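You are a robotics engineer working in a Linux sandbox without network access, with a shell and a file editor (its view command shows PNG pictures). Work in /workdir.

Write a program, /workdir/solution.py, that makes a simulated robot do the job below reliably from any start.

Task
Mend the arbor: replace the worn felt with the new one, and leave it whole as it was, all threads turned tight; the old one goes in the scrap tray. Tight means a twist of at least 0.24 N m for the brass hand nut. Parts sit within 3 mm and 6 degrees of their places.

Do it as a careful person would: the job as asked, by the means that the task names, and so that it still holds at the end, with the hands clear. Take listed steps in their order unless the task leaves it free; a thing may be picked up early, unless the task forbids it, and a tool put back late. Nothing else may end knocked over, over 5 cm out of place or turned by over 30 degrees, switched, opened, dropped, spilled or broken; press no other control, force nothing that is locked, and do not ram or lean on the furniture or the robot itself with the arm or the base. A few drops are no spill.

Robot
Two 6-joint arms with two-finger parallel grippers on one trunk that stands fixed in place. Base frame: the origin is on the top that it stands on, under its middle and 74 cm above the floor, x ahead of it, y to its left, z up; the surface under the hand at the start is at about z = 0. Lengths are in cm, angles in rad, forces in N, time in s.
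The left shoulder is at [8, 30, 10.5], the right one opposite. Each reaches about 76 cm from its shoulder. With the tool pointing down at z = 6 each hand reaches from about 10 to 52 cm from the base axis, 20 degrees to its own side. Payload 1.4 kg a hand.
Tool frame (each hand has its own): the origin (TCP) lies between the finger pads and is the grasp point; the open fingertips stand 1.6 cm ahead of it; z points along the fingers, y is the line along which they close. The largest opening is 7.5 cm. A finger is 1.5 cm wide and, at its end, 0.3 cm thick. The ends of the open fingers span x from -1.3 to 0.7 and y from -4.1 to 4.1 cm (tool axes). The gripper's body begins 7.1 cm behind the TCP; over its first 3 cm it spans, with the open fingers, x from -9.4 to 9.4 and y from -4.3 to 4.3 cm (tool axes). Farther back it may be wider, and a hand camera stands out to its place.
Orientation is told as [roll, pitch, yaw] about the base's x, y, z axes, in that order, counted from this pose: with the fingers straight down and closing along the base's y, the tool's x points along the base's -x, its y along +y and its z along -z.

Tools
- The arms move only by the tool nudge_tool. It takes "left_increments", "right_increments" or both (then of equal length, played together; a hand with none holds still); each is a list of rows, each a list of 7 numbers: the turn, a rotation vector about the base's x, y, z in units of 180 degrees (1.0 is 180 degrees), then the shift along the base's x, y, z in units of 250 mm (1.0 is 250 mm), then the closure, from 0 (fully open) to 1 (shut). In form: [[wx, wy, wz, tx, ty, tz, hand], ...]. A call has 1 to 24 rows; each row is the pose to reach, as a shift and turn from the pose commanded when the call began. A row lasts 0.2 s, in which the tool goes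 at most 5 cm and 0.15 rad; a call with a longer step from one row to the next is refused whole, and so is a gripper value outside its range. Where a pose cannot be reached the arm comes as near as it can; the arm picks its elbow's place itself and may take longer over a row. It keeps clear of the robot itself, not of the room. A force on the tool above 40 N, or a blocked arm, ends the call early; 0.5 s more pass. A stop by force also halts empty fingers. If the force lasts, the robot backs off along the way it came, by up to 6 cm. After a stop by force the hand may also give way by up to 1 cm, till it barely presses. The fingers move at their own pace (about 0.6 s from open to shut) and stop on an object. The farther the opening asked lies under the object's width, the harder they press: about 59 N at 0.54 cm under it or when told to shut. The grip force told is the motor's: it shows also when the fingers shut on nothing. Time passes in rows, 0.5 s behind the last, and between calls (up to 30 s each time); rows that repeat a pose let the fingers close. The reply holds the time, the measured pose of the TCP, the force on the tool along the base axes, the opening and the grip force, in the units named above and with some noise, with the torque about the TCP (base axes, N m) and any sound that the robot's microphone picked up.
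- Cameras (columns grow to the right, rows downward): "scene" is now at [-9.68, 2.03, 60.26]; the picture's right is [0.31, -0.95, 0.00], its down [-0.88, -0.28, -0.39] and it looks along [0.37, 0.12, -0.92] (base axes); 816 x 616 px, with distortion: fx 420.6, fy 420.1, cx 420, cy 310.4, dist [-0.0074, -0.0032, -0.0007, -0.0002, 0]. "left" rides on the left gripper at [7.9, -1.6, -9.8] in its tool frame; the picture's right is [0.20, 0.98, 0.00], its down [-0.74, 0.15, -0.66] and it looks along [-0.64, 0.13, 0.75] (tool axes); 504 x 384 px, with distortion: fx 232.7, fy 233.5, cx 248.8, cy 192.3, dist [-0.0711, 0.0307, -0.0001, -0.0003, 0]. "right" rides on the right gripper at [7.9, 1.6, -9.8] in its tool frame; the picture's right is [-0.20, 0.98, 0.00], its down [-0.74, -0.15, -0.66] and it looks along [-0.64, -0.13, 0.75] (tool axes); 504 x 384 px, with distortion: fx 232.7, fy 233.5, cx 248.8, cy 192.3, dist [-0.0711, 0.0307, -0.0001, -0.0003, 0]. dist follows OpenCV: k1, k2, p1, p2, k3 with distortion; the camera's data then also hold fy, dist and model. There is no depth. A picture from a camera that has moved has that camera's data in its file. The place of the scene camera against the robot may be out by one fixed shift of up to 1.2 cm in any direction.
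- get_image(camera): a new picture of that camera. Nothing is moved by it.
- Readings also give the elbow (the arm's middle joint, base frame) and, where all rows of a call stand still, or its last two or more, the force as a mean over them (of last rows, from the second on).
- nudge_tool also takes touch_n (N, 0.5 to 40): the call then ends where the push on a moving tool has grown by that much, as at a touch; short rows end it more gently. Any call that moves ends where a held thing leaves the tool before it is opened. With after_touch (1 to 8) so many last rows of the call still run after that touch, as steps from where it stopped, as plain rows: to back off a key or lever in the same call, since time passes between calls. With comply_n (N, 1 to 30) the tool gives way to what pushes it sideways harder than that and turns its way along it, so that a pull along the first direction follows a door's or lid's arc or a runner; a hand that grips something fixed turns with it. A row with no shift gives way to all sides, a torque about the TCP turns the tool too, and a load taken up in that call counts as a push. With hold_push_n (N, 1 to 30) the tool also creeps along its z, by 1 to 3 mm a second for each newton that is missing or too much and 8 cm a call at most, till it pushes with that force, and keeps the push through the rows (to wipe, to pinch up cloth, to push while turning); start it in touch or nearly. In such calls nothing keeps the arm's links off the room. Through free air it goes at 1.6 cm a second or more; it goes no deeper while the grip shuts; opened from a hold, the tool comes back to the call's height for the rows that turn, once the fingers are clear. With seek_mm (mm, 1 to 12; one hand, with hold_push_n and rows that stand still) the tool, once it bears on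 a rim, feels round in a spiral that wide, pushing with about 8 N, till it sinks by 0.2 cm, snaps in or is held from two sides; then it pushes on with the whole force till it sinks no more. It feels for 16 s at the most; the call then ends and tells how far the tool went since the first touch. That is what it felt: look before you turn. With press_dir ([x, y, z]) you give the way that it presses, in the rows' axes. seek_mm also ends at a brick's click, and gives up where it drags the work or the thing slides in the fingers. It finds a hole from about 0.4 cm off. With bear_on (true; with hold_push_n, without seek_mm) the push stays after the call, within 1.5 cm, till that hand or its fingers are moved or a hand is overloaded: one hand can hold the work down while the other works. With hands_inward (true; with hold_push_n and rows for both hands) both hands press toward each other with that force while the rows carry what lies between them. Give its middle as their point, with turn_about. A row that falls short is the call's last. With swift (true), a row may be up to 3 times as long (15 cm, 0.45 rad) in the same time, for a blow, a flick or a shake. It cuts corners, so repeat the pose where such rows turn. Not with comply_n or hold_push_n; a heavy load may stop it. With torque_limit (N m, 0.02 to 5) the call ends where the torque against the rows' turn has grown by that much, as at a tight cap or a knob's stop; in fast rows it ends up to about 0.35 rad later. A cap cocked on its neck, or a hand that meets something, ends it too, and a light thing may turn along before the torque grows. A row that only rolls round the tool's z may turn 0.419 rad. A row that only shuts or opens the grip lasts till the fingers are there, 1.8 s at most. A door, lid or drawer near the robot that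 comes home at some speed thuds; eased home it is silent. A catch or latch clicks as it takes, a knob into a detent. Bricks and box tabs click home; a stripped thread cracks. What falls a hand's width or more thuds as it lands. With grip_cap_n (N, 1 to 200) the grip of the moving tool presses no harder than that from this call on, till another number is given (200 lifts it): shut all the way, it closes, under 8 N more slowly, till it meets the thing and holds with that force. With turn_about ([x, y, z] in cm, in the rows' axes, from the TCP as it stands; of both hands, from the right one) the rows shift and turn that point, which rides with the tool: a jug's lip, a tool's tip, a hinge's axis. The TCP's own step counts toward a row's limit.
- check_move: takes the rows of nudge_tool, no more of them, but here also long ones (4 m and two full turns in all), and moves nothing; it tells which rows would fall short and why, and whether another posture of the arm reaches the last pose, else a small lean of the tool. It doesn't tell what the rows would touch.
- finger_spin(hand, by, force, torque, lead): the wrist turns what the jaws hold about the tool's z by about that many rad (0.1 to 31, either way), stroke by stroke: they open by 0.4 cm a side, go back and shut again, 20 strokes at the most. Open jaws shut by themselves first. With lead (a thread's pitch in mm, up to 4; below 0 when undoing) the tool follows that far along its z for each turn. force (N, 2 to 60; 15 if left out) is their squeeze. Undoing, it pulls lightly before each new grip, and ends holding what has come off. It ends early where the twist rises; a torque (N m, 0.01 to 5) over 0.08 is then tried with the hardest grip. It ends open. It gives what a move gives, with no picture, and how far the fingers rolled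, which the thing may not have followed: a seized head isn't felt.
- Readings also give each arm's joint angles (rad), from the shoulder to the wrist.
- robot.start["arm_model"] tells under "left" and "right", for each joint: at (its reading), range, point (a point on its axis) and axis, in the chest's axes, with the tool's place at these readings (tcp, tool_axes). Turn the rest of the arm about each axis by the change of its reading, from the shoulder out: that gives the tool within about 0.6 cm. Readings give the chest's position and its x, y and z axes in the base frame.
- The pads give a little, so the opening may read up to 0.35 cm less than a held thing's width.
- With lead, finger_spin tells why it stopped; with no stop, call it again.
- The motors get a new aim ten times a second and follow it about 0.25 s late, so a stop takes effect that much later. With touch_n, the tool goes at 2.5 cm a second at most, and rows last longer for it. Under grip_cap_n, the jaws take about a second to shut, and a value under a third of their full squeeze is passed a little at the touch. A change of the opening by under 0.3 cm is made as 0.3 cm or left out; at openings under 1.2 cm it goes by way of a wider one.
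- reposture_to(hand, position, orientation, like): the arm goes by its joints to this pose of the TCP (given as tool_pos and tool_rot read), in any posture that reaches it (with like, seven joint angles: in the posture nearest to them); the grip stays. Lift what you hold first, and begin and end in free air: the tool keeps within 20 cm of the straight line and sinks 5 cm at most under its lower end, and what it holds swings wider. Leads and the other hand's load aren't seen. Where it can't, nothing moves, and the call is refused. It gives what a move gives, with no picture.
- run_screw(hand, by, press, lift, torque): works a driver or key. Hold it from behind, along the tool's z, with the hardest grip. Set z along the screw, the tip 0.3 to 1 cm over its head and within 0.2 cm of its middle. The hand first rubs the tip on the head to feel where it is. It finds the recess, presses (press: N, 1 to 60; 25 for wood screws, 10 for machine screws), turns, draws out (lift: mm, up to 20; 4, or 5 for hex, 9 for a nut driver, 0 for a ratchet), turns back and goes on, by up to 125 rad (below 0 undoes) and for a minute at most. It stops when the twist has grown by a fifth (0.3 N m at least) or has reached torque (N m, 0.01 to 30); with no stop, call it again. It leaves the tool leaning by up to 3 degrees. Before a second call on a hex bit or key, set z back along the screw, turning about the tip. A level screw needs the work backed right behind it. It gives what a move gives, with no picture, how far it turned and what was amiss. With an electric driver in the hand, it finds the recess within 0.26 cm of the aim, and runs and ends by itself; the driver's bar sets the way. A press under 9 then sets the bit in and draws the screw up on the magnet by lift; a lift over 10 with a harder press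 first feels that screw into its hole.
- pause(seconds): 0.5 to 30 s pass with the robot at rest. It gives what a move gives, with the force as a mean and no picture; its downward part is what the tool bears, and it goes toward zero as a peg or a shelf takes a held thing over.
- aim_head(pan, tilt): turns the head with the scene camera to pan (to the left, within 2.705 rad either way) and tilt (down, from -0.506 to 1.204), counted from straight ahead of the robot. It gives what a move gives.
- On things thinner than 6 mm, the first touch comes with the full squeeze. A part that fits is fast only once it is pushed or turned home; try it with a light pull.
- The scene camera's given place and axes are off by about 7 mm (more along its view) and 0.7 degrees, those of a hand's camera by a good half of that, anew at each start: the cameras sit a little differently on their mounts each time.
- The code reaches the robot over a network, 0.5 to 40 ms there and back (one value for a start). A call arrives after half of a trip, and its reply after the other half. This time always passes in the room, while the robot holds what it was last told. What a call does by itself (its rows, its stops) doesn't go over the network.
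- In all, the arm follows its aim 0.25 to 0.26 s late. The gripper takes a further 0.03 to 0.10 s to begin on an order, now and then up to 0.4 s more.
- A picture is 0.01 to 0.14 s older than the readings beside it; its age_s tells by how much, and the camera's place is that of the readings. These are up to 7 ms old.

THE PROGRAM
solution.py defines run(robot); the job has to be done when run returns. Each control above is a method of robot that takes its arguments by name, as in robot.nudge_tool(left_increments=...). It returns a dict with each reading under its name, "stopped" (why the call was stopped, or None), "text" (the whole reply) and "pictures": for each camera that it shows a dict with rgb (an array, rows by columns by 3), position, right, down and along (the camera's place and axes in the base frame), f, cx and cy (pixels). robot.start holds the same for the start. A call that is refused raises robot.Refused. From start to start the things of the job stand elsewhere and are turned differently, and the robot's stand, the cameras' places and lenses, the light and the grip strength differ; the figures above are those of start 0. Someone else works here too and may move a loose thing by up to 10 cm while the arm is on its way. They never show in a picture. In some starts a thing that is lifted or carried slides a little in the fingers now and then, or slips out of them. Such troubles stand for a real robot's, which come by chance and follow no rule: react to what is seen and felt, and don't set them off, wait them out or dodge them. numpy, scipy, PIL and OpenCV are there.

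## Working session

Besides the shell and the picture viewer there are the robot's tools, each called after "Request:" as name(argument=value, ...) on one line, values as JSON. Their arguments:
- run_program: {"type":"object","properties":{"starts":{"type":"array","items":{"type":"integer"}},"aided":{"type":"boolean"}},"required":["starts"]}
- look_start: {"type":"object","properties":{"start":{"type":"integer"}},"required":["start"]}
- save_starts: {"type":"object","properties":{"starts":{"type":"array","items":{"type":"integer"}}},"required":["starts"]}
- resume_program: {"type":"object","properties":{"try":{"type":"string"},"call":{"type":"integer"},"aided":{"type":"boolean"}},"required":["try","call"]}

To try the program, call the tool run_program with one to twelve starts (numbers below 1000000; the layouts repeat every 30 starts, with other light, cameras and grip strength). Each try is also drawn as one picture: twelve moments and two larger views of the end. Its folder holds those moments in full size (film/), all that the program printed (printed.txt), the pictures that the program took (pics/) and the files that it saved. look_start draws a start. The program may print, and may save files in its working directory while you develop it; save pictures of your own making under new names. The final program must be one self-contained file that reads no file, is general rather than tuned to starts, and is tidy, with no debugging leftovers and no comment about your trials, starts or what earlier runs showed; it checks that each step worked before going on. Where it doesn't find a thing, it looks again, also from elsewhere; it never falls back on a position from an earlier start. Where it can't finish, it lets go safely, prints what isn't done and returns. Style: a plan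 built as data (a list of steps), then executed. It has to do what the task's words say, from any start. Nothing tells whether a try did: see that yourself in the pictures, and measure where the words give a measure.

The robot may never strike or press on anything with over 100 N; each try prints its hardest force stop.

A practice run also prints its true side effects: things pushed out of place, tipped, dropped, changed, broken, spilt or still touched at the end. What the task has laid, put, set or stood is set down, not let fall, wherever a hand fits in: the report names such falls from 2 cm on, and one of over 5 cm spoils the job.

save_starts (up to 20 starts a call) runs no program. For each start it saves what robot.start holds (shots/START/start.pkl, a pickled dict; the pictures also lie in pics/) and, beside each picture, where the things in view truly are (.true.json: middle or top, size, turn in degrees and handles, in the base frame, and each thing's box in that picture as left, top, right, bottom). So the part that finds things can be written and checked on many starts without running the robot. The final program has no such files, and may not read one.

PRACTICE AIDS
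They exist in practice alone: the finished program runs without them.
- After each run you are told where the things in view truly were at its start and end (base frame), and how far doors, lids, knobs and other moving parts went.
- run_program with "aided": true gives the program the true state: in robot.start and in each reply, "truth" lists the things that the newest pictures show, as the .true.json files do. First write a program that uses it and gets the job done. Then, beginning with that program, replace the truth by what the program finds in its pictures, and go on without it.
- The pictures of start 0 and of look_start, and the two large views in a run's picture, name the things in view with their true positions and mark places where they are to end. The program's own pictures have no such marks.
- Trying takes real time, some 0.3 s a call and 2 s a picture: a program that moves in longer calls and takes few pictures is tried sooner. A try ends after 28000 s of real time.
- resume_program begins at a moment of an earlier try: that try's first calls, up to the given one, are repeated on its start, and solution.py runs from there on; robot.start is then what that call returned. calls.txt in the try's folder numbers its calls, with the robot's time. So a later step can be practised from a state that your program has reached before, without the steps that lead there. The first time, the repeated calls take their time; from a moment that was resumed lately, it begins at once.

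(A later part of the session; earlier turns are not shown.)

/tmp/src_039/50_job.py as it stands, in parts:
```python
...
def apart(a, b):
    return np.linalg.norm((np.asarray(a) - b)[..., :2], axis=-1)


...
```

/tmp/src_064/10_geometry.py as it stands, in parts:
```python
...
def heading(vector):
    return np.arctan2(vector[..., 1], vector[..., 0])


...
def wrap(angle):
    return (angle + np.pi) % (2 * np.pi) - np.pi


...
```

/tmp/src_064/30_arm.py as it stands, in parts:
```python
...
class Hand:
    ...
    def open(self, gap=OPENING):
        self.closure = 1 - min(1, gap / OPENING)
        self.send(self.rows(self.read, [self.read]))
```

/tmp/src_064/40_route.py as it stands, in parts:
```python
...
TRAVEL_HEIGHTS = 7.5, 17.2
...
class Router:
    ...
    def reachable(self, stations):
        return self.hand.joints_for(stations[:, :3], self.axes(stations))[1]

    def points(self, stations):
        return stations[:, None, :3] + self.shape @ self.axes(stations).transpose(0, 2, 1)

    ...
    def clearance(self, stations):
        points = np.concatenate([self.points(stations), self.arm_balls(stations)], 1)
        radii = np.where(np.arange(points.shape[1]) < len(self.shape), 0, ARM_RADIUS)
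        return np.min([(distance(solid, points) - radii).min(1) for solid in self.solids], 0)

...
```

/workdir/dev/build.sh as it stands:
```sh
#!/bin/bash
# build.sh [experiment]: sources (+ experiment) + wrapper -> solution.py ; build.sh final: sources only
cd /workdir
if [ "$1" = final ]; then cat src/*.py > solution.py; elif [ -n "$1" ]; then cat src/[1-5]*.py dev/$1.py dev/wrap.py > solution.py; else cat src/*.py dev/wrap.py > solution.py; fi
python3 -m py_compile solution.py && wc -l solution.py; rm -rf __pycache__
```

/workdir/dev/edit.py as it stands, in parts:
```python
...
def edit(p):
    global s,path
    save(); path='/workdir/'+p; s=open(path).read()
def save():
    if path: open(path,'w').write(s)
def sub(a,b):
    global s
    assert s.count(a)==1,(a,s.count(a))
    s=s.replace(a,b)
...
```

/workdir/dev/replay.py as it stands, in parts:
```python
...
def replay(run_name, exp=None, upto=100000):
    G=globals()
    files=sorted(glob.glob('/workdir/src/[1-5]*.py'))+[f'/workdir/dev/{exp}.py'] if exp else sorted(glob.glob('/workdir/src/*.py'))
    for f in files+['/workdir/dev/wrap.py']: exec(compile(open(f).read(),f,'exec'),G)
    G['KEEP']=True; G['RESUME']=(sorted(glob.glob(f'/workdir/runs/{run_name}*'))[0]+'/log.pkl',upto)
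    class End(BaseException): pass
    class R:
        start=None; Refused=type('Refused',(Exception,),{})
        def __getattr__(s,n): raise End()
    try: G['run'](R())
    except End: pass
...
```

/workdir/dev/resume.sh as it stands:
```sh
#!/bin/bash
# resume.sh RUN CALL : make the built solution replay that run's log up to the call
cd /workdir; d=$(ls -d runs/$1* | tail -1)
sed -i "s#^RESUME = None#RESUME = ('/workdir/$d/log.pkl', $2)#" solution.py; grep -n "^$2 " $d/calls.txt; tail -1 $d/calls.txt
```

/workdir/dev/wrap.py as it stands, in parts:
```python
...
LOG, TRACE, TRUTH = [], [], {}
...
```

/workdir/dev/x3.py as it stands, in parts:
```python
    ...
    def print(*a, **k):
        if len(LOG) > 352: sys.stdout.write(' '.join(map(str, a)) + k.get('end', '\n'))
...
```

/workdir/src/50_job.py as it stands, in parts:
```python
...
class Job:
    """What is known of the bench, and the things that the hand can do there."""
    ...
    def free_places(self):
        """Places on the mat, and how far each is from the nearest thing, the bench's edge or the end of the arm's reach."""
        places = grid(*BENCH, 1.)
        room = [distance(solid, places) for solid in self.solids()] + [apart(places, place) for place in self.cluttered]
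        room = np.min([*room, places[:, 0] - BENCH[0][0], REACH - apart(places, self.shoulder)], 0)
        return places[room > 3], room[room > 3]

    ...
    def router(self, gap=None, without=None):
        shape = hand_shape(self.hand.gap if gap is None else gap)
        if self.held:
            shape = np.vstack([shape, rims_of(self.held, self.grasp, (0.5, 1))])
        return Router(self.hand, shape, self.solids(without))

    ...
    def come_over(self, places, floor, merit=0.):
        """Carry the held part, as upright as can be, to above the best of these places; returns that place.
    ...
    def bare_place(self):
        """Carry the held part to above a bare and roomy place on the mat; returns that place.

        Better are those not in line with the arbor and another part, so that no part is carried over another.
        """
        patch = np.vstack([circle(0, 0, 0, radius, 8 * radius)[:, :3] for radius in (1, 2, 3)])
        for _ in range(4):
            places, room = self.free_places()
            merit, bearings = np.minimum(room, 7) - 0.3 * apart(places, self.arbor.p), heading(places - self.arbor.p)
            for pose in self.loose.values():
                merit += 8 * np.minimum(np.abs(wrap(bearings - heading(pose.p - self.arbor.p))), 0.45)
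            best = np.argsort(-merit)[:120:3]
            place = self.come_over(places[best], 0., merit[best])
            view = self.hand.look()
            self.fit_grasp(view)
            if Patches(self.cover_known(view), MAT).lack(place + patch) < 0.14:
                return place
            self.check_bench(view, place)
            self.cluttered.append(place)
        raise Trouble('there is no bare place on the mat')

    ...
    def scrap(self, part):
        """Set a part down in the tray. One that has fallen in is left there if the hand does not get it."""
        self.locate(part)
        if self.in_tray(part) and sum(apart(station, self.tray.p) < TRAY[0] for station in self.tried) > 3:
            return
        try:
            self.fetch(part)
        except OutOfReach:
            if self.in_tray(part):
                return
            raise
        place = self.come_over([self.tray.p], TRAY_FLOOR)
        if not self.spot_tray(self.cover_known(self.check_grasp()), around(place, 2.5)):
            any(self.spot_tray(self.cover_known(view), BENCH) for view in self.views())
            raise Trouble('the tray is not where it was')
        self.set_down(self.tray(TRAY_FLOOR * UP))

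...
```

Request:
resume_program(try="064_start2037", call=299, aided=true)

```text
start 2037: the program ran to its end; ended at 808 s after 198 calls; force stops 0; side effects: none; picture: runs/065_start2037/film.png
truly, at the start (base frame, cm): new felt middle [10.1, 12.6, 1.3], turned 11.0 degrees; steel flange middle [19.0, 7.0, 11.5], turned -90.0 degrees; brass hand nut middle [19.0, 7.0, 12.9], turned -90.0 degrees; worn felt middle [19.0, 7.0, 9.7], turned -90.0 degrees; tray top [15.0, -10.0, 0.4], turned -90.0 degrees; gauge holder middle [23.0, 50.0, 2.4], turned -90.0 degrees; leaflet middle [45.2, 5.1, 13.3], turned -89.0 degrees; black clamp knob middle [9.0, 45.0, 1.1], turned 90.0 degrees; blue gauge arm middle [10.4, 53.0, 1.2], turned -86.0 degrees; scrap tray middle [15.0, -10.0, 1.5], turned -90.0 degrees; leaflet middle [41.9, 68.0, 13.3], turned -90.0 degrees; granite gauge stand middle [18.0, 68.0, 9.1], turned -90.0 degrees
truly, at the end (base frame, cm): new felt middle [19.0, 7.0, 9.6], turned 171.0 degrees; steel flange middle [19.0, 7.0, 11.4], turned -153.0 degrees; brass hand nut middle [19.0, 7.0, 12.9], turned -170.0 degrees; worn felt middle [15.2, -10.3, 1.7], turned -107.0 degrees; tray top [15.0, -10.0, 0.4], turned -90.0 degrees; leaflet middle [45.2, 5.1, 13.3], turned -89.0 degrees; gauge holder middle [23.0, 50.0, 2.4], turned -90.0 degrees; black clamp knob middle [9.0, 45.0, 1.1], turned 90.0 degrees; scrap tray middle [15.0, -10.0, 1.5], turned -90.0 degrees; blue gauge arm middle [10.4, 53.0, 1.2], turned -86.0 degrees
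take off the flange and lay it aside: the part slipped out of the fingers
take off the flange and lay it aside: the part slipped out of the fingers
put the new felt on the spindle: the part slipped out of the fingers
put the new felt on the spindle: the part slipped out of the fingers
put the flange back: the part slipped out of the fingers
put the flange back: the part slipped out of the fingers
put the flange back: the steel flange lies slanted in the fingers
The arbor is mended.
calls 496 real 379 cpu 36 troubles ['TROUBLE in come_above the part slipped out of the fingers []', 'TROUBLE in come_above the part slipped out of the fingers []', 'TROUBLE in travel the part slipped out of the fingers []', 'TROUBLE in steer the part slipped out of the fingers [(0.94, 87), (0.93, 87), (0.96, 171)]', 'TROUBLE in pick_up the part slipped out of the fingers [(0.99, 84), (0.98, 84), (0.19, 69)', 'TROUBLE in travel the part slipped out of the fingers []']
```

```bash
cd /workdir && dev/build.sh && dev/resume.sh 064_start2038 106 && grep "^RESUME\|^DROPS" solution.py
```

```text
1835 solution.py
106:106 208.6 s nudge_tool
476 1024.8 s nudge_tool
RESUME = ('/workdir/runs/064_start2038/log.pkl', 106)
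DROPS, DROP_RATE = 0, 0.014
```

Request:
resume_program(try="064_start2038", call=107, aided=true)

```text
start 2038: the program ran to its end; ended at 1378 s after 531 calls; force stops 0; side effects: none; picture: runs/066_start2038/film.png
truly, at the start (base frame, cm): new felt middle [16.2, 18.3, 1.3], turned -88.0 degrees; steel flange middle [19.0, 7.0, 11.5], turned -90.0 degrees; brass hand nut middle [19.0, 7.0, 12.9], turned -90.0 degrees; worn felt middle [19.0, 7.0, 9.7], turned -90.0 degrees; tray top [15.0, -10.0, 0.4], turned -90.0 degrees; dial gauge middle [23.0, 50.0, 6.2], turned -90.0 degrees; leaflet middle [38.0, 2.9, 13.3], turned -89.0 degrees; gauge holder middle [23.0, 50.0, 2.4], turned -90.0 degrees; scrap tray middle [15.0, -10.0, 1.5], turned -90.0 degrees; black clamp knob middle [9.0, 45.0, 1.1], turned 90.0 degrees; leaflet middle [41.9, 68.0, 13.3], turned -90.0 degrees; blue gauge arm middle [10.4, 53.0, 1.2], turned -86.0 degrees; granite gauge stand middle [18.0, 68.0, 9.1], turned -90.0 degrees
truly, at the end (base frame, cm): new felt middle [16.2, 18.3, 1.3], turned -88.0 degrees; steel flange middle [19.0, 7.0, 11.5], turned -90.0 degrees; brass hand nut middle [2.0, 9.3, 1.8], turned 155.0 degrees; worn felt middle [19.0, 7.0, 9.7], turned -90.0 degrees; tray top [15.0, -10.0, 0.4], turned -90.0 degrees; leaflet middle [38.0, 2.9, 13.3], turned -89.0 degrees; scrap tray middle [15.0, -10.0, 1.5], turned -90.0 degrees; black clamp knob middle [9.0, 45.0, 1.1], turned 90.0 degrees
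 slipped out of the fingers
unscrew the nut and lay it aside: the brass hand nut lies askew in the fingers
unscrew the nut and lay it aside: the brass hand nut lies slanted in the fingers
unscrew the nut and lay it aside: the brass hand nut lies slanted in the fingers
unscrew the nut and lay it aside: the hand cannot get down there
unscrew the nut and lay it aside: the brass hand nut is nowhere to be seen
unscrew the nut and lay it aside: the fingers did not close on the brass hand nut
unscrew the nut and lay it aside: the brass hand nut is not where it should be
unscrew the nut and lay it aside: the hand cannot get down there
unscrew the nut and lay it aside: the brass hand nut is not where it should be
unscrew the nut and lay it aside: the brass hand nut is nowhere to be seen
unscrew the nut and lay it aside: the hand cannot get down there
unscrew the nut and lay it aside: the brass hand nut lies otherwise than it seemed
unscrew the nut and lay it aside: the brass hand nut is not where it should be
unscrew the nut and lay it aside: the brass hand nut is nowhere to be seen
unscrew the nut and lay it aside: the hand cannot get down there
unscrew the nut and lay it aside: the brass hand nut is nowhere to be seen
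unscrew the nut and lay it aside: the hand cannot get down there
unscrew the nut and lay it aside: the brass hand nut is nowhere to be seen
unscrew the nut and lay it aside: the hand cannot get down there
unscrew the nut and lay it aside: the brass hand nut is not where it should be
unscrew the nut and lay it aside: the brass hand nut is nowhere to be seen
unscrew the nut and lay it aside: the hand cannot get down there
unscrew the nut and lay it aside: the brass hand nut is nowhere to be seen
unscrew the nut and lay it aside: the hand cannot get down there
Not done: unscrew the nut and lay it aside; take off the flange and lay it aside; put the worn felt in the scrap tray; put the new felt on the spindle; put the flange back; screw the nut down; tighten the nut; take the hand away
calls 638 real 1449 cpu 556 troubles ['TROUBLE in come_above the part slipped out of the fingers []', 'TROUBLE in check_grasp the brass hand nut lies askew in the fingers [(0.31, 135), (0.39, 1', 'TROUBLE in come_above the hand cannot get down there []', 'TROUBLE in grip the fingers did not close on the brass hand nut []', 'TROUBLE in steer the brass hand nut is not where it should be [(0.06, 163), (0.06, 160)]', 'TROUBLE in come_above the hand cannot get down there []']
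```

```bash
cd /workdir && dev/build.sh && dev/resume.sh 064_start2041 158 && grep "^RESUME\|^DROPS" solution.py
```

```text
1835 solution.py
158:158 264.5 s get_image
372 770.2 s nudge_tool
RESUME = ('/workdir/runs/064_start2041/log.pkl', 158)
DROPS, DROP_RATE = 0, 0.014
```

Request:
resume_program(try="064_start2041", call=160, aided=true)

```text
start 2041: the program ran to its end; ended at 268 s after 0 calls; force stops 0; side effects: none; picture: runs/067_start2041/film.png
truly, at the start (base frame, cm): new felt middle [16.3, 22.6, 1.3], turned 7.0 degrees; steel flange middle [19.0, 7.0, 11.5], turned -90.0 degrees; brass hand nut middle [19.0, 7.0, 12.9], turned -90.0 degrees; worn felt middle [19.0, 7.0, 9.7], turned -90.0 degrees; tray top [15.0, -10.0, 0.4], turned -90.0 degrees; dial gauge middle [23.0, 50.0, 6.2], turned -90.0 degrees; gauge holder middle [23.0, 50.0, 2.4], turned -90.0 degrees; leaflet middle [43.0, -1.9, 13.3], turned -83.0 degrees; scrap tray middle [15.0, -10.0, 1.5], turned -90.0 degrees; black clamp knob middle [9.0, 45.0, 1.1], turned 90.0 degrees; leaflet middle [41.9, 68.0, 13.3], turned -90.0 degrees; blue gauge arm middle [10.4, 53.0, 1.2], turned -86.0 degrees; granite gauge stand middle [18.0, 68.0, 9.1], turned -90.0 degrees
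truly, at the end (base frame, cm): new felt middle [16.3, 22.6, 1.3], turned 7.0 degrees; steel flange middle [5.7, 10.2, 0.6], turned -59.0 degrees; worn felt middle [14.8, -7.4, 2.8], turned -132.0 degrees; tray top [15.0, -10.0, 0.4], turned -90.0 degrees; scrap tray middle [15.0, -10.0, 1.5], turned -90.0 degrees; leaflet middle [43.0, -1.9, 13.3], turned -83.0 degrees
take off the flange and lay it aside: the part slipped out of the fingers
put the worn felt in the scrap tray: the part slipped out of the fingers
put the worn felt in the scrap tray: operands could not be broadcast together with shapes (5,) (3,) 
put the worn felt in the scrap tray: operands could not be broadcast together with shapes (5,) (3,) 
63, in call
    assert s.old[len(LOG)][0] == name, (len(LOG), name, s.old[len(LOG)][0]); r = s.old[len(LOG)][2]
           ^^^^^^^^^^^^^^^^^^^^^^^^^^
AssertionError: (154, 'nudge_tool', 'check_move')

calls 154 real 16 cpu 16 troubles ['TROUBLE in set_down the part slipped out of the fingers []', 'TROUBLE in come_above the part slipped out of the fingers []']
```

```bash
cd /workdir && sed -i 's/sum(apart(station, self.tray.p) < TRAY\[0\]/sum(apart(station[:3], self.tray.p) < TRAY[0]/' src/50_job.py && awk '/#106 pic/{f=1} f' runs/066_start2038/trace.txt | cut -c1-170 | head -110
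```

```text
  #106 pic left
  find brass hand nut [5.78 3.38 1.97] axis[-0.85 -0.18 -0.5 ] [(0.78, 161), (0.77, 161), (0.5, 113)] 40
  #107 t217 n1 d [ 0.11 -0.18 -0.15] w0.00 -> [7.45 5.36 2.28] yaw-2.512 F [-4.3, 2.6, -1.2] Mz 0.06 gap 5.37
   #108 t218 n1 d [0. 0. 0.] w0.00 -> [7.43 5.28 2.37] yaw-2.510 F [0.3, 0.0, 0.8] Mz -0.02 gap 3.75
  #109 t220 n6 d [ 0.04 -0.11  5.02] w0.00 -> [7.52 5.46 7.06] yaw-2.494 F [-0.5, -0.8, -3.2] Mz 0.02 gap 3.75
   #110 pic left [('brass', [5.9, 3.5, 6.7], 119)]
  fit_grasp .
  fit_grasp = False
   TROUBLE in check_grasp the brass hand nut lies askew in the fingers [(0.31, 135), (0.39, 133), (0.31, 135)]
recover . brass hand nut
  #111 t221 n1 d [ 0.   -0.01  0.35] w0.00 -> [7.51 5.44 7.37] yaw-2.498 F [-0.2, -0.9, -3.1] Mz -0.01 gap 3.75
 come_over array 0.00 array
  come_above array . array
    #113 t228 n23 d [ 0.4   7.64 -0.5 ] w1.79 -> [ 7.85 12.98  7.24] yaw-0.843 F [-0.4, -0.4, 0.4] Mz 0.01 gap 3.75
  come_above = .
 come_over = [ 6. 11.  0.]
  #114 pic left [('brass', [6.1, 11.0, 7.3], 120)]
 fit_grasp .
 fit_grasp = False
 set_down [ 6. 11.  0.]
   #115 t229 n3 d [-0.22  0.57 -4.34] w-0.02 -> [ 7.58 13.58  2.77] yaw-0.848 F [1.4, -0.6, 0.7] Mz -0.02 gap 3.75
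   #116 t230 n4 d [-0.05  0.08 -1.06] w0.00 -> [ 7.58 13.6   1.93] yaw-0.843 F [-2.0, 2.0, 2.1] Mz 0.01 gap 3.75
    #117 t231 n1 d [0. 0. 0.] w0.00 -> [ 7.52 13.43  1.92] yaw-0.839 F [-0.1, -0.2, 1.0] Mz 0.01 gap 4.95
   #118 t232 n4 d [-0.04 -0.13  5.24] w-0.00 -> [ 7.52 13.43  6.88] yaw-0.838 F [-0.8, -0.4, -2.7] Mz 0.03 gap 4.95
   #119 pic left [('brass', [6.5, 10.0, 1.0], 180)]
   find brass hand nut [6.4  9.82 0.97] axis[-0.   -0.02 -1.  ] [(0.91, 137), (0.77, 128), (0.3, 151)] 4
pick_up brass hand nut
  #120 t234 n1 d [0. 0. 0.] w0.00 -> [ 7.47 13.39  6.92] yaw-0.838 F [1.6, 0.1, -1.0] Mz -0.03 gap 5.34
 come_to_pick brass hand nut
  come_above array . array
    check left hand would fall short: row 9, 10, 11, 12, 13, 14, 15, 16, 17 (row 9: the arm would meet the robot's body; short by 1.0 cm and
    #123 t243 n21 d [ 0.42 -1.33  0.38] w-1.54 -> [ 8.01 11.94  7.47] yaw-2.321 F [-0.3, 3.9, -2.9] Mz -0.02 gap 5.34
  come_above = .
 come_to_pick = ([ 6.71 10.12  1.71 -0.81 -0.35],1.45)
   #124 pic left
   find brass hand nut [ 6.73 10.26  0.91] axis[-0. -0. -1.] [(0.91, 117), (0.84, 161), (0.4, 151)] 20
   #125 t246 n14 d [ 0.19  0.42 -3.38] w0.00 -> [ 8.24 12.46  4.02] yaw-2.321 F [0.1, 0.8, -0.5] Mz 0.02 gap 5.34
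   #126 pic left
   find brass hand nut [ 6.82 10.22  0.87] axis[-0.01 -0.01 -1.  ] [(0.86, 147), (0.8, 117)] 2
   #127 t249 n11 d [-0.   -0.16  0.01] w-0.00 -> [ 8.21 12.3   4.04] yaw-2.323 F [-1.5, -0.3, -0.3] Mz -0.01 gap 5.34
   #128 pic left
   find brass hand nut [ 6.82 10.19  0.86] axis[-0.   -0.01 -1.  ] [(0.84, 148), (0.79, 117), (0.43, 116)] 20
  #129 t251 n5 d [ 0.04  0.06 -2.6 ] w0.00 -> [ 8.26 12.2   1.52] yaw-2.318 F [1.1, -0.1, 2.9] Mz -0.02 gap 5.34
  #130 pic left
  find brass hand nut [ 6.78 10.09  0.77] axis[-0.   -0.01 -1.  ] [(0.74, 135), (0.73, 124), (0.37, 131)] 20
  #131 t252 n1 d [-0.05  0.06 -0.17] w-0.00 -> [ 8.26 12.2   1.52] yaw-2.319 F [-1.6, 3.4, 2.9] Mz 0.03 gap 5.34
   #132 t254 n1 d [0. 0. 0.] w0.00 -> [ 8.17 12.31  1.52] yaw-2.322 F [0.0, 0.0, 2.3] Mz -0.03 gap 3.42
  #133 t256 n6 d [ 0.03 -0.15  5.96] w0.00 -> [ 8.25 12.52  6.93] yaw-2.319 F [0.2, 0.2, -2.7] Mz -0.04 gap 3.42
   #134 pic left [('brass', [6.6, 10.3, 6.3], 179)]
  fit_grasp .
  fit_grasp = True
  grasp [ 0.24 -0.01  1.51] tilt[22.2  0. ] [(0.77, 96)]
recover . brass hand nut
  #135 t256 n1 d [ 0.   -0.01  0.41] w0.00 -> [ 8.31 12.49  7.34] yaw-2.316 F [-1.0, 1.5, -4.5] Mz 0.05 gap 3.42
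 come_over array 0.00 array
  come_above array . array
    #137 t262 n18 d [-1.8   1.06  0.64] w-0.92 -> [ 6.27 13.42  7.93] yaw2.944 F [2.6, 2.6, -1.3] Mz 0.04 gap 3.42
  come_above = .
 come_over = [ 4. 12.  0.]
  #138 pic left [('brass', [3.8, 12.2, 6.1], 121)]
 fit_grasp .
 fit_grasp = True
 set_down [ 4. 12.  0.]
   #139 t264 n3 d [-0.22 -0.01 -3.89] w0.00 -> [ 5.91 13.2   4.14] yaw2.939 F [0.7, -2.0, -0.3] Mz -0.05 gap 3.42
   #140 t265 n5 d [ 0.16  0.47 -1.26] w0.01 -> [ 6.53 13.48  3.82] yaw2.922 F [-1.1, -1.0, 4.1] Mz 0.04 gap 3.42
    #141 t266 n1 d [0. 0. 0.] w0.00 -> [ 6.33 13.6   3.42] yaw2.923 F [1.4, 0.3, 2.9] Mz -0.07 gap 4.92
   #142 t267 n4 d [-0.07 -0.08  4.55] w0.00 -> [ 6.36 13.69  7.58] yaw2.928 F [-0.3, -0.2, -1.8] Mz -0.02 gap 4.92
   #143 pic left [('brass', [6.0, 12.1, 1.0], 180)]
   find brass hand nut [ 6.2  11.83  0.96] axis[ 0. -0. -1.] [(0.9, 159), (0.78, 116), (0.2, 109)] 4
pick_up brass hand nut
  #144 t268 n1 d [0. 0. 0.] w0.00 -> [ 6.35 13.7   7.61] yaw2.929 F [0.5, 0.2, -1.0] Mz 0.0 gap 5.34
 come_to_pick brass hand nut
  come_above array . array
    #146 t270 n1 d [ 1.82 -0.19  0.34] w0.08 -> [ 8.07 13.42  7.95] yaw3.014 F [1.0, 2.8, -0.8] Mz -0.02 gap 5.34
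  come_above = .
 come_to_pick = ([ 5.77 11.85  1.7  -1.63  0.7 ],1.45)
   #147 pic left
   find brass hand nut [ 6.26 11.86  1.05] axis[-0.  0. -1.] [(0.82, 105), (0.81, 147), (0.33, 109)] 20
   #148 t273 n14 d [ 0.23 -0.07 -3.12] w-0.00 -> [ 8.35 13.45  4.92] yaw3.012 F [-0.9, -0.1, 0.0] Mz 0.02 gap 5.34
   #149 pic left
   find brass hand nut [ 6.17 11.86  1.03] axis[-0.  0. -1.] [(0.82, 140), (0.76, 99), (0.25, 125)] 20
   #150 t276 n11 d [-0.14 -0.06 -0.11] w-0.00 -> [ 8.23 13.39  4.79] yaw3.019 F [0.7, 0.9, 0.7] Mz 0.0 gap 5.34
   #151 pic left
   find brass hand nut [ 6.11 11.87  1.11] axis[-0.  0. -1.] [(0.87, 141), (0.81, 99)] 2
  #152 t278 n5 d [-0.05  0.03 -2.45] w-0.00 -> [ 8.13 13.37  2.92] yaw3.023 F [0.1, 1.4, 5.7] Mz -0.07 gap 5.31
  #153 pic left
  find brass hand nut [ 6.04 11.85  0.95] axis[-0.  0. -1.] [(0.83, 144), (0.76, 99), (0.25, 124)] 20
  #154 t279 n2 d [-0.01  0.04 -0.73] w-0.00 -> [ 8.17 13.34  2.86] yaw3.025 F [-1.1, 1.9, 11.1] Mz -0.13 gap 5.31
   #155 t280 n1 d [0. 0. 0.] w0.00 -> [ 8.08 13.09  2.84] yaw3.035 F [0.1, 0.1, 12.5] Mz 0.06 gap 3.45
  #156 t282 n6 d [-0.07 -0.1   5.09] w0.00 -> [ 7.92 13.32  6.29] yaw3.016 F [0.7, -0.4, -2.6] Mz 0.03 gap 3.45
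   #157 pic left [('brass', [5.8, 12.0, 4.3], 178)]
  fit_grasp .
  fit_grasp = True
  grasp [-0.93 -0.01  1.77] tilt[-39.8   0. ] [(0.81, 127)]
recover . brass hand nut
  #158 t283 n2 d [-0.02 -0.03  1.67] w0.00 -> [ 7.88 13.23  8.04] yaw3.009 F [1.6, 0.2, -3.5] Mz -0.03 gap 3.45
 come_over array 0.00 array
  come_above array . array
    check left hand would fall short: row 6, 7, 8, 9, 10, 11, 12, 13, 14, 15, 16 (row 6: the arm would meet the robot's body; short by 0.9 c
    #161 t301 n20 d [-1.13  0.3  -0.63] w0.80 -> [ 6.92 13.95  7.5 ] yaw-2.314 F [1.3, -1.6, 0.6] Mz 0.0 gap 3.45
  come_above = .
 come_over = [ 6. 12.  0.]
  #162 pic left [('brass', [5.3, 11.7, 7.0], 100)]
 fit_grasp .
 fit_grasp = True
 set_down [ 6. 12.  0.]
   #163 t302 n3 d [ 0.53  0.1  -3.92] w0.01 -> [ 7.59 13.99  3.66] yaw-2.302 F [-1.8, -0.9, 0.9] Mz 0.05 gap 3.45
   #164 t303 n5 d [-0.19  0.34 -1.24] w-0.01 -> [ 7.37 14.34  2.69] yaw-2.305 F [0.2, -0.1, -1.4] Mz 0.02 gap 3.45
    #165 t304 n1 d [0. 0. 0.] w0.00 -> [ 7.27 14.29  2.7 ] yaw-2.300 F [-1.7, -0.2, -0.8] Mz 0.01 gap 4.95
   #166 t306 n4 d [ 0.07 -0.1   4.85] w0.00 -> [ 7.47 14.    7.39] yaw-2.313 F [0.5, 1.3, -0.8] Mz 0.0 gap 4.95
```

```bash
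cd /workdir && awk '/#166 t306/{f=1} f' runs/066_start2038/trace.txt | cut -c1-170 | grep -v "pic\|None" | head -60
```

```text
   #166 t306 n4 d [ 0.07 -0.1   4.85] w0.00 -> [ 7.47 14.    7.39] yaw-2.313 F [0.5, 1.3, -0.8] Mz 0.0 gap 4.95
   find brass hand nut [ 5.88 13.19  1.85] axis[-0.73 -0.68  0.03] [(0.79, 160), (0.69, 118), (0.69, 118)] 22
  #168 t307 n1 d [0. 0. 0.] w0.00 -> [ 7.41 13.92  7.56] yaw-2.314 F [-1.2, 1.2, -2.1] Mz 0.02 gap 5.34
  come_above array . array
    check left hand would fall short: row 4 (row 4: the arm would meet the robot's body; short by 1.7 cm and 0.0 rad; no clear posture reach
    check left hand would fall short: row 3 (row 3: the arm would meet the robot's body; short by 1.4 cm and 0.0 rad; no clear posture reach
    check left hand would fall short: row 3 (row 3: the arm would meet the robot's body; short by 1.5 cm and 0.0 rad; no clear posture reach
    check left hand would fall short: row 3 (row 3: the arm would meet the robot's body; short by 1.5 cm and 0.0 rad; no clear posture reach
    check left hand would fall short: row 3 (row 3: the arm would meet the robot's body; short by 1.2 cm and 0.0 rad; no clear posture reach
    check left hand would fall short: row 3 (row 3: the arm would meet the robot's body; short by 1.6 cm and 0.0 rad; no clear posture reach
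    check left hand would fall short: row 3 (row 3: the arm would meet the robot's body; short by 0.8 cm and 0.0 rad; no clear posture reach
    check left hand would fall short: row 3 (row 3: the arm would meet the robot's body; short by 2.0 cm and 0.0 rad; no clear posture reach
    check left hand would fall short: row 3 (row 3: the arm would meet the robot's body; short by 1.9 cm and 0.0 rad; no clear posture reach
    check left hand would fall short: row 3 (row 3: the arm would meet the robot's body; short by 0.6 cm and 0.0 rad; no clear posture reach
    TROUBLE in come_above the hand cannot get down there []
recover . brass hand nut
  #179 t310 n1 d [0. 0. 0.] w0.00 -> [ 7.35 13.92  7.61] yaw-2.312 F [0.5, -0.2, -1.2] Mz -0.04 gap 7.44
 #182 t317 n24 d [1.09 1.04 8.87] w1.75 -> [ 8.52 14.81 16.69] yaw-0.481 F [3.5, -2.4, 3.2] Mz -0.04 gap 7.44
 #183 t318 n4 d [-0.91 -0.83  0.25] w0.44 -> [ 7.6  13.97 16.95] yaw-0.044 F [1.4, -0.6, 1.5] Mz -0.01 gap 7.44
 #186 t323 n13 d [12.3  -5.19 -0.16] w-1.01 -> [19.79  8.86 16.72] yaw-1.054 F [0.4, -0.5, 0.0] Mz 0.01 gap 7.44
 #188 t326 n12 d [-0.08 -0.32  0.05] w1.50 -> [19.72  8.49 16.65] yaw0.447 F [-3.4, 2.3, -3.9] Mz 0.02 gap 7.44
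 #190 t332 n24 d [ 3.88  7.2  -1.52] w-2.59 -> [23.64 15.73 15.3 ] yaw-2.148 F [-0.5, 1.7, -1.1] Mz 0.04 gap 7.44
 #191 t334 n4 d [-3.64 -6.89  1.32] w-0.40 -> [19.82  8.75 16.51] yaw-2.548 F [0.7, 2.1, -3.4] Mz -0.03 gap 7.44
 #194 t339 n17 d [-1.11 13.69  0.3 ] w1.96 -> [19.07 22.56 16.86] yaw-0.597 F [-0.5, -0.5, 1.0] Mz 0.0 gap 7.44
 #196 t361 n12 d [-0.58 -0.35 -3.66] w1.50 -> [18.37 22.22 13.17] yaw0.909 F [3.4, -1.8, 2.5] Mz -0.04 gap 7.44
 #198 t385 n24 d [ 0.29  0.68 -0.24] w-2.99 -> [18.76 22.87 12.95] yaw-2.086 F [2.1, -0.4, 2.5] Mz 0.02 gap 7.44
 #201 t406 n24 d [ -4.49 -21.01   3.34] w1.34 -> [14.26  1.99 16.24] yaw-0.741 F [-1.8, 4.5, -4.0] Mz 0.03 gap 7.44
 #202 t407 n6 d [ 2.2  -9.82 -3.56] w-0.61 -> [16.45 -7.79 12.72] yaw-1.356 F [-2.8, 9.0, -4.7] Mz 0.04 gap 7.44
 #204 t411 n12 d [-0.23 -0.18  3.68] w1.51 -> [16.09 -8.13 16.15] yaw0.152 F [4.0, -8.1, 4.1] Mz -0.05 gap 7.44
 #206 t417 n24 d [ 0.39  0.22 -0.05] w-3.01 -> [16.64 -7.9  16.17] yaw-2.857 F [1.4, -7.9, 3.2] Mz 0.04 gap 7.44
on_spindle brass hand nut
 travel (19.02,6.98,17.10,0)
   #218 t429 n14 d [ 3.28 16.5   0.91] w1.80 -> [19.87  8.54 17.26] yaw-1.066 F [0.7, -3.4, 0.9] Mz -0.05 gap 7.44
   arbor [-0.11 -0.26  0.03] tilt[0.2 0.3] [(0.94, 144)] tool [18.89  6.82 17.24]
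  gauge -1.00 (0.17, 64) of 6
on_spindle = False
recover . brass hand nut
  #221 t430 n1 d [0. 0. 0.] w0.00 -> [19.87  8.55 17.25] yaw-1.066 F [0.2, -1.2, 0.1] Mz -0.02 gap 7.44
on_spindle brass hand nut
 travel (19.02,6.98,17.10,0)
   #222 t431 n1 d [ 0.02  0.21 -0.16] w0.01 -> [19.83  8.83 17.14] yaw-1.054 F [3.1, -2.8, 2.1] Mz -0.07 gap 7.44
   arbor [-0.15 -0.24  0.01] tilt[0.2 0.3] [(0.94, 146)] tool [18.91  7.17 17.1 ]
  gauge -1.00 (0.19, 64) of 6
on_spindle = False
 find brass hand nut [ 5.44 12.47  1.83] axis[-0.72 -0.7   0.01] [(0.62, 146), (0.61, 146), (0.6, 146)] 60
  #227 t433 n1 d [0. 0. 0.] w0.00 -> [19.83  8.9  17.13] yaw-1.045 F [0.1, -0.1, -0.2] Mz -0.01 gap 5.34
  come_above array . array
    check left hand would fall short: row 10 (row 10: the arm would meet the robot's body; short by 0.6 cm and 0.0 rad; no clear posture rea
    check left hand would fall short: row 9 (row 9: the arm would meet the robot's body; short by 0.9 cm and 0.0 rad; no clear posture reach
    #231 t438 n15 d [-12.77   6.06  -9.85] w-1.21 -> [ 7.04 14.65  7.32] yaw-2.264 F [0.0, -0.9, 3.0] Mz 0.02 gap 5.34
  come_above = .
   find brass hand nut [ 5.84 12.76  2.08] axis[-0.71 -0.7   0.05] [(0.77, 145), (0.76, 144), (0.75, 150)] 22
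   #233 t441 n12 d [ 0.42  0.4  -1.53] w0.00 -> [ 7.39 15.24  5.69] yaw-2.264 F [0.2, 0.0, 0.6] Mz -0.02 gap 5.34
   find brass hand nut [ 5.87 12.75  2.04] axis[-0.71 -0.7   0.06] [(0.85, 161), (0.73, 162), (0.48, 117)] 4
   #235 t444 n11 d [ 0.05 -0.2   0.08] w0.00 -> [ 7.57 15.05  5.84] yaw-2.262 F [-0.8, -0.4, 0.5] Mz -0.03 gap 5.34
   find brass hand nut [ 5.79 12.7   1.98] axis[-0.71 -0.7   0.04] [(0.83, 161), (0.83, 161), (0.83, 117)] 22
   #237 t447 n11 d [-0.15 -0.06 -0.14] w-0.00 -> [ 7.33 15.05  5.63] yaw-2.262 F [1.4, 0.3, 0.0] Mz -0.03 gap 5.34
   find brass hand nut [ 5.81 12.76  2.07] axis[-0.71 -0.7   0.06] [(0.8, 161), (0.8, 161), (0.79, 161)] 22
  #239 t449 n5 d [ 0.06  0.09 -2.4 ] w-0.00 -> [ 7.38 15.08  3.59] yaw-2.264 F [0.0, 0.2, 1.1] Mz -0.01 gap 5.34
  find brass hand nut [ 5.81 12.67  1.95] axis[-0.7  -0.71  0.  ] [(0.81, 160), (0.81, 160), (0.81, 117)] 22
```

```bash
cd /workdir && cat > /tmp/e2.py <<'E'
exec(open('/workdir/dev/edit.py').read())
edit('src/50_job.py')
sub('''        Better are those not in line with the arbor and another part, so that no part is carried over another.
''','''        Better are those not in line with the arbor and another part, so that no part is carried over another,
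        and for a slanted part, which may have to be taken again from any side, those far from the mast.
''')
sub('''            for pose in self.loose.values():
                merit += 8''','''            merit += 0.6 * min(1, abs(self.slant)) * np.minimum(apart(places, [0, 0, 0]), 23)
            for pose in self.loose.values():
                merit += 8''')
save()
E
python3 /tmp/e2.py; cat > /tmp/d2.py <<'E'
import sys,glob,io,contextlib
def rep(run_name):
    G=globals()
    for f in sorted(glob.glob('/tmp/src_064/*.py' if sys.argv[2]=='old' else '/tmp/src_066/*.py'))+['/workdir/dev/wrap.py']: exec(compile(open(f).read(),f,'exec'),G)
    G['KEEP']=True; G['RESUME']=(sorted(glob.glob(f'/workdir/runs/{run_name}*'))[0]+'/log.pkl',int(sys.argv[3]))
    old=Job.bare_place
    class Got(BaseException): pass
    def bare(self):
        if abs(self.slant)>0.3:
            places, room = self.free_places()
            merit, bearings = np.minimum(room, 7) - 0.3 * apart(places, self.arbor.p), heading(places - self.arbor.p)
            for pose in self.loose.values(): merit += 8 * np.minimum(np.abs(wrap(bearings - heading(pose.p - self.arbor.p))), 0.45)
            out=[]
            for k in (0,0.6):
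                m=merit+k*min(1,abs(self.slant))*np.minimum(apart(places,[0,0,0]),23)
                best=np.argsort(-m)[:120:3]
                def ca(stations, router, merit):
                    above = stations.copy(); above[:, 2] = np.maximum(TRAVEL_HEIGHTS[0], stations[:, 2] + 4.2)
                    room = np.min([router.clearance(stations + share * (above - stations)) for share in np.linspace(0, 1, 4)], 0)
                    lowest = router.points(stations)[..., 2].min(1)
                    usable = (room > 0.1) & (lowest > -0.3) & router.reachable(stations) & router.reachable(above)
                    ease = np.minimum(room, 2.5) + 2 * np.minimum(room, 0.6) - 0.3 * np.abs(stations[:, 3])
                    b=np.where(usable, merit + ease, -np.inf).argmax()
                    out.append('%s room %.1f usable %d'%(stations[b],room[b],usable.sum())); raise Got
                self.come_above=ca
                try: self.come_over(places[best],0.,m[best])
                except Got: pass
                del self.come_above
            print('@',run_name,len(LOG),self.held.name,'%.2f'%self.slant,*out,sep=' | ',file=sys.stderr)
        return old(self)
    Job.bare_place=bare
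    class End(BaseException): pass
    class R:
        start=None; Refused=type('Refused',(Exception,),{})
        def __getattr__(s,n): raise End()
    try: G['run'](R())
    except End: pass
rep(sys.argv[1])
E
mkdir -p /tmp/src_066 && cp src/*.py /tmp/src_066/ && sed -i '/0.6 \* min(1, abs(self.slant))/d' /tmp/src_066/50_job.py
timeout 200 python3 /tmp/d2.py 063_start2025 old 306 2>&1 | grep "^@"; timeout 100 python3 /tmp/d2.py 066_start2038 new 160 2>&1 | grep "^@"; timeout 100 python3 /tmp/d2.py 064_start2039 old 400 2>&1 | grep "^@";  timeout 100 python3 /tmp/d2.py 064_start2043 old 400 2>&1 | grep "^@"
```

```text
@ | 063_start2025 | 104 | brass hand nut | 2.79 | [17.   19.    2.91 -1.2  -0.7 ] room 2.1 usable 106 | [17.   19.    2.91 -1.2  -0.7 ] room 2.1 usable 152
@ | 063_start2025 | 126 | brass hand nut | -2.80 | [ 4.   12.    2.86 -1.6   0.7 ] room 1.3 usable 5 | [17.   22.    2.86  0.8   0.7 ] room 0.3 usable 3
@ | 063_start2025 | 150 | brass hand nut | 2.43 | [17.  19.   2.6 -1.2 -0.7] room 1.7 usable 103 | [17.  19.   2.6 -1.2 -0.7] room 1.7 usable 146
@ | 063_start2025 | 172 | brass hand nut | -1.76 | [ 4.   12.    3.55 -1.6   0.7 ] room 1.6 usable 7 | [17.   19.    3.55  0.4   0.7 ] room 0.1 usable 10
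@ | 063_start2025 | 280 | brass hand nut | 2.44 | [17.   19.    2.98 -1.2  -0.7 ] room 2.1 usable 106 | [17.   19.    2.98 -1.2  -0.7 ] room 2.1 usable 152
@ | 063_start2025 | 305 | brass hand nut | -1.56 | [ 4.   12.    2.67 -1.6   0.7 ] room 1.3 usable 4 | [17.   22.    2.67  0.8   0.7 ] room 0.2 usable 2
@ | 066_start2038 | 112 | brass hand nut | 2.82 | [ 6.   11.    2.46  0.8  -0.7 ] room 0.7 usable 77 | [22.   29.    2.46  1.6  -0.7 ] room 2.6 usable 111
@ | 066_start2038 | 136 | brass hand nut | -2.74 | [ 4.   12.    2.63 -1.6   0.7 ] room 1.3 usable 13 | [22.   29.    2.63  0.8   0.7 ] room 1.9 usable 15
@ | 066_start2038 | 159 | brass hand nut | 2.37 | [ 6.   10.    2.57  0.8  -0.7 ] room 1.3 usable 101 | [22.   29.    2.57  1.6  -0.7 ] room 2.6 usable 136
@ | 064_start2039 | 201 | new felt | 0.34 | [ 6.   11.    2.17 -0.8  -0.34] room 1.6 usable 144 | [ 7.   11.    2.17 -0.8  -0.34] room 1.9 usable 179
@ | 064_start2039 | 225 | new felt | 0.34 | [ 6.   11.    2.04 -0.8  -0.34] room 1.6 usable 142 | [ 7.   11.    2.04 -0.8  -0.34] room 1.9 usable 184
@ | 064_start2043 | 164 | new felt | 0.35 | [ 7.   11.    2.18 -0.8  -0.35] room 1.9 usable 200 | [30.   11.    2.18  0.   -0.35] room 2.5 usable 227
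@ | 064_start2043 | 198 | new felt | 0.34 | [ 7.   11.    2.08 -0.8  -0.34] room 1.9 usable 199 | [30.   11.    2.08  0.   -0.34] room 2.4 usable 228
@ | 064_start2043 | 218 | new felt | 0.34 | [ 7.   11.    2.03 -0.8  -0.34] room 1.9 usable 199 | [29.    3.    2.03  1.2  -0.34] room 2.8 usable 227
@ | 064_start2043 | 254 | new felt | 0.34 | [ 7.   11.    2.09 -0.8  -0.34] room 1.9 usable 199 | [30.   11.    2.09  0.   -0.34] room 2.4 usable 227
```

```bash
cd /workdir && python3 - <<'E'
s=open('/tmp/d2.py').read()
s=s.replace("if abs(self.slant)>0.3:","if 1:").replace("for k in (0,0.6):","for k,n in ((0,120),(0.3,450),(0.45,450)):").replace("[:120:3]","[:n:3]").replace("out.append('%s room %.1f usable %d'%(stations[b],room[b],usable.sum()))","out.append('%s r%.1f u%d'%(stations[b][[0,1,3]],room[b],usable.sum()))")
open('/tmp/d2.py','w').write(s)
E
timeout 200 python3 /tmp/d2.py 063_start2025 old 306 2>&1 | grep "^@"; timeout 100 python3 /tmp/d2.py 066_start2038 new 160 2>&1 | grep "^@"; for r in 2034 2035 2040 2044 2045; do timeout 60 python3 /tmp/d2.py 064_start$r old 160 2>&1 | grep "^@"; done
```

```text
@ | 063_start2025 | 85 | brass hand nut | -0.00 | [17.  19.   1.2] r2.3 u70 | [17.  19.   1.2] r2.3 u313 | [17.  19.   1.2] r2.3 u348
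@ | 063_start2025 | 104 | brass hand nut | 2.79 | [17.  19.  -1.2] r2.1 u106 | [17.  19.  -1.2] r2.1 u468 | [17.  19.  -1.2] r2.1 u496
@ | 063_start2025 | 126 | brass hand nut | -2.80 | [ 4.  12.  -1.6] r1.3 u5 | [18.  20.   1.2] r0.5 u60 | [18. 33.  0.] r1.8 u61
@ | 063_start2025 | 150 | brass hand nut | 2.43 | [17.  19.  -1.2] r1.7 u103 | [17.  19.  -1.2] r1.7 u450 | [17.  19.  -1.2] r1.7 u480
@ | 063_start2025 | 172 | brass hand nut | -1.76 | [ 4.  12.  -1.6] r1.6 u7 | [17.  19.   0.4] r0.1 u80 | [17.  19.   0.4] r0.1 u81
@ | 063_start2025 | 280 | brass hand nut | 2.44 | [17.  19.  -1.2] r2.1 u106 | [17.  19.  -1.2] r2.1 u468 | [17.  19.  -1.2] r2.1 u496
@ | 063_start2025 | 305 | brass hand nut | -1.56 | [ 4.  12.  -1.6] r1.3 u4 | [19. 34.  0.] r2.1 u56 | [18. 33.  0.] r1.8 u58
@ | 066_start2038 | 92 | brass hand nut | 0.00 | [ 6.  11.   1.2] r1.3 u71 | [ 6.  11.   1.2] r1.3 u481 | [ 6.  11.   1.2] r1.3 u468
@ | 066_start2038 | 112 | brass hand nut | 2.82 | [ 6.  11.   0.8] r0.7 u77 | [21.  26.  -1.2] r2.6 u378 | [22.  29.   1.6] r2.6 u382
@ | 066_start2038 | 136 | brass hand nut | -2.74 | [ 4.  12.  -1.6] r1.3 u13 | [21.  26.   1.2] r2.7 u57 | [22.  29.   0.8] r1.9 u66
@ | 066_start2038 | 159 | brass hand nut | 2.37 | [ 6.  10.   0.8] r1.3 u101 | [21.  26.  -1.2] r2.6 u420 | [22.  29.   1.6] r2.6 u431
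@ | 064_start2034 | 89 | brass hand nut | -0.01 | [17.  20.   0.8] r2.9 u130 | [17.  20.   0.8] r2.9 u512 | [17.  20.   0.8] r2.9 u550
@ | 064_start2034 | 107 | steel flange | -0.00 | [ 5.  12.   1.2] r1.2 u77 | [ 5.  12.   1.2] r1.2 u587 | [ 5.  12.   1.2] r1.2 u567
@ | 064_start2034 | 127 | steel flange | -0.00 | [ 5.  12.   1.2] r1.2 u68 | [ 5.  12.   1.2] r1.2 u539 | [ 5.  12.   1.2] r1.2 u551
@ | 064_start2035 | 92 | brass hand nut | -0.00 | [ 5.  12.   1.2] r1.1 u45 | [ 5.  12.   1.2] r1.1 u402 | [ 5.  12.   1.2] r1.1 u406
@ | 064_start2035 | 108 | steel flange | -0.00 | [27.  29.   0.4] r2.7 u78 | [26. 30.  0.] r2.6 u413 | [26.  29.   0.4] r3.1 u391
@ | 064_start2035 | 127 | steel flange | -0.00 | [27.  29.   0.4] r2.7 u93 | [27.  29.   0.4] r2.7 u444 | [27.  29.   0.4] r2.7 u428
@ | 064_start2035 | 147 | steel flange | -0.01 | [27.  29.   0.4] r2.7 u91 | [26.  29.   0.4] r3.1 u418 | [26.  29.   0.4] r3.1 u436
@ | 064_start2040 | 91 | brass hand nut | 0.00 | [ 6.  11.   1.2] r1.4 u70 | [ 6.  11.   1.2] r1.4 u402 | [ 6.  11.   1.2] r1.4 u407
@ | 064_start2040 | 109 | steel flange | 0.00 | [28.  23.   1.2] r2.6 u57 | [28.  23.   1.2] r2.6 u551 | [28.  23.   1.2] r2.6 u552
@ | 064_start2040 | 129 | steel flange | -0.00 | [28.  23.   1.2] r2.6 u58 | [28.  23.   1.2] r2.6 u561 | [28.  23.   1.2] r2.6 u539
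@ | 064_start2044 | 91 | brass hand nut | -0.00 | [ 5.  12.   1.2] r1.1 u59 | [ 5.  12.   1.2] r1.1 u538 | [ 5.  12.   1.2] r1.1 u515
@ | 064_start2044 | 112 | steel flange | 0.00 | [27.  26.   1.2] r3.2 u94 | [27.  26.   1.2] r3.2 u603 | [27.  26.   1.2] r3.2 u608
@ | 064_start2045 | 91 | brass hand nut | -0.00 | [16.  19.   1.2] r1.9 u82 | [16.  19.   1.2] r1.9 u283 | [18.  20.   1.2] r2.3 u314
@ | 064_start2045 | 124 | steel flange | 0.00 | [ 6.  11.   1.2] r1.3 u42 | [ 6.  11.   1.2] r1.3 u245 | [ 6.  11.   1.2] r1.3 u253
@ | 064_start2045 | 146 | steel flange | -0.00 | [ 6.  11.   1.2] r1.3 u45 | [ 6.  11.   1.2] r1.3 u263 | [ 6.  11.   1.2] r1.3 u262
```

```bash
cd /workdir && sed -i 's/merit += 0.6 \* min(1, abs(self.slant))/merit += 0.3 * min(1, abs(self.slant))/; s/best = np.argsort(-merit)\[:120:3\]/best = np.argsort(-merit)[:450:3]/' src/50_job.py && dev/build.sh && dev/resume.sh 064_start2041 158 && grep "^RESUME\|^DROPS" solution.py && timeout 100 python3 /tmp/rp.py 064_start2041 158 6
```

```text
1837 solution.py
158:158 264.5 s get_image
372 770.2 s nudge_tool
RESUME = ('/workdir/runs/064_start2041/log.pkl', 158)
DROPS, DROP_RATE = 0, 0.014
take off the flange and lay it aside: the part slipped out of the fingers
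put the worn felt in the scrap tray: the part slipped out of the fingers
calls 159 real 25 cpu 26 troubles ['TROUBLE in set_down the part slipped out of the fingers []', 'TROUBLE in come_above the part slipped out of the fingers []']
 come_to_pick = ([14.69 -7.37  3.74 -0.3   0.  ],1.80)
   #156 pic left
   find worn felt [14.61 -7.69  3.42] axis[-0.02 -0.44  0.9 ] [(0.77, 119), (0.77, 119), (0.77, 119)] 40
   #157 t268 n11 d [ 0.11 -0.11  0.31] w0.01 -> [15.86 -6.03  8.32] yaw-1.580 F [-0.6, 4.0, -1.7] Mz 0.0 gap 7.5
   #158 pic left
   find worn felt [14.5  -7.66  3.39] axis[-0.01 -0.44  0.9 ] [(0.82, 120), (0.72, 120), (0.39, 116)] 65
```

Request:
resume_program(try="064_start2041", call=160, aided=true)

```text
start 2041: the program ran to its end; ended at 713 s after 245 calls; force stops 0; side effects: none; picture: runs/068_start2041/film.png
truly, at the start (base frame, cm): new felt middle [16.3, 22.6, 1.3], turned 7.0 degrees; steel flange middle [19.0, 7.0, 11.5], turned -90.0 degrees; brass hand nut middle [19.0, 7.0, 12.9], turned -90.0 degrees; worn felt middle [19.0, 7.0, 9.7], turned -90.0 degrees; tray top [15.0, -10.0, 0.4], turned -90.0 degrees; dial gauge middle [23.0, 50.0, 6.2], turned -90.0 degrees; gauge holder middle [23.0, 50.0, 2.4], turned -90.0 degrees; leaflet middle [43.0, -1.9, 13.3], turned -83.0 degrees; scrap tray middle [15.0, -10.0, 1.5], turned -90.0 degrees; black clamp knob middle [9.0, 45.0, 1.1], turned 90.0 degrees; leaflet middle [41.9, 68.0, 13.3], turned -90.0 degrees; blue gauge arm middle [10.4, 53.0, 1.2], turned -86.0 degrees; granite gauge stand middle [18.0, 68.0, 9.1], turned -90.0 degrees
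truly, at the end (base frame, cm): new felt middle [19.0, 7.0, 9.6], turned -58.0 degrees; steel flange middle [19.0, 7.0, 11.4], turned -63.0 degrees; brass hand nut middle [19.0, 7.0, 12.9], turned 88.0 degrees; worn felt middle [15.3, -10.4, 1.7], turned -66.0 degrees; tray top [15.0, -10.0, 0.4], turned -90.0 degrees; dial gauge middle [23.0, 50.0, 6.2], turned -90.0 degrees; gauge holder middle [23.0, 50.0, 2.4], turned -90.0 degrees; black clamp knob middle [9.0, 45.0, 1.1], turned 90.0 degrees; leaflet middle [43.0, -1.9, 13.3], turned -83.0 degrees; blue gauge arm middle [10.4, 53.0, 1.2], turned -86.0 degrees; scrap tray middle [15.0, -10.0, 1.5], turned -90.0 degrees; granite gauge stand middle [18.0, 68.0, 9.1], turned -90.0 degrees; leaflet middle [41.9, 68.0, 13.3], turned -90.0 degrees
take off the flange and lay it aside: the part slipped out of the fingers
put the worn felt in the scrap tray: the part slipped out of the fingers
put the worn felt in the scrap tray: the worn felt lies slanted in the fingers
The arbor is mended.
calls 404 real 480 cpu 45 troubles ['TROUBLE in set_down the part slipped out of the fingers []', 'TROUBLE in come_above the part slipped out of the fingers []']
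```

```bash
cd /workdir && dev/build.sh && dev/resume.sh 064_start2038 106 && grep "^RESUME\|^DROPS" solution.py
```

```text
1837 solution.py
106:106 208.6 s nudge_tool
476 1024.8 s nudge_tool
RESUME = ('/workdir/runs/064_start2038/log.pkl', 106)
DROPS, DROP_RATE = 0, 0.014
```

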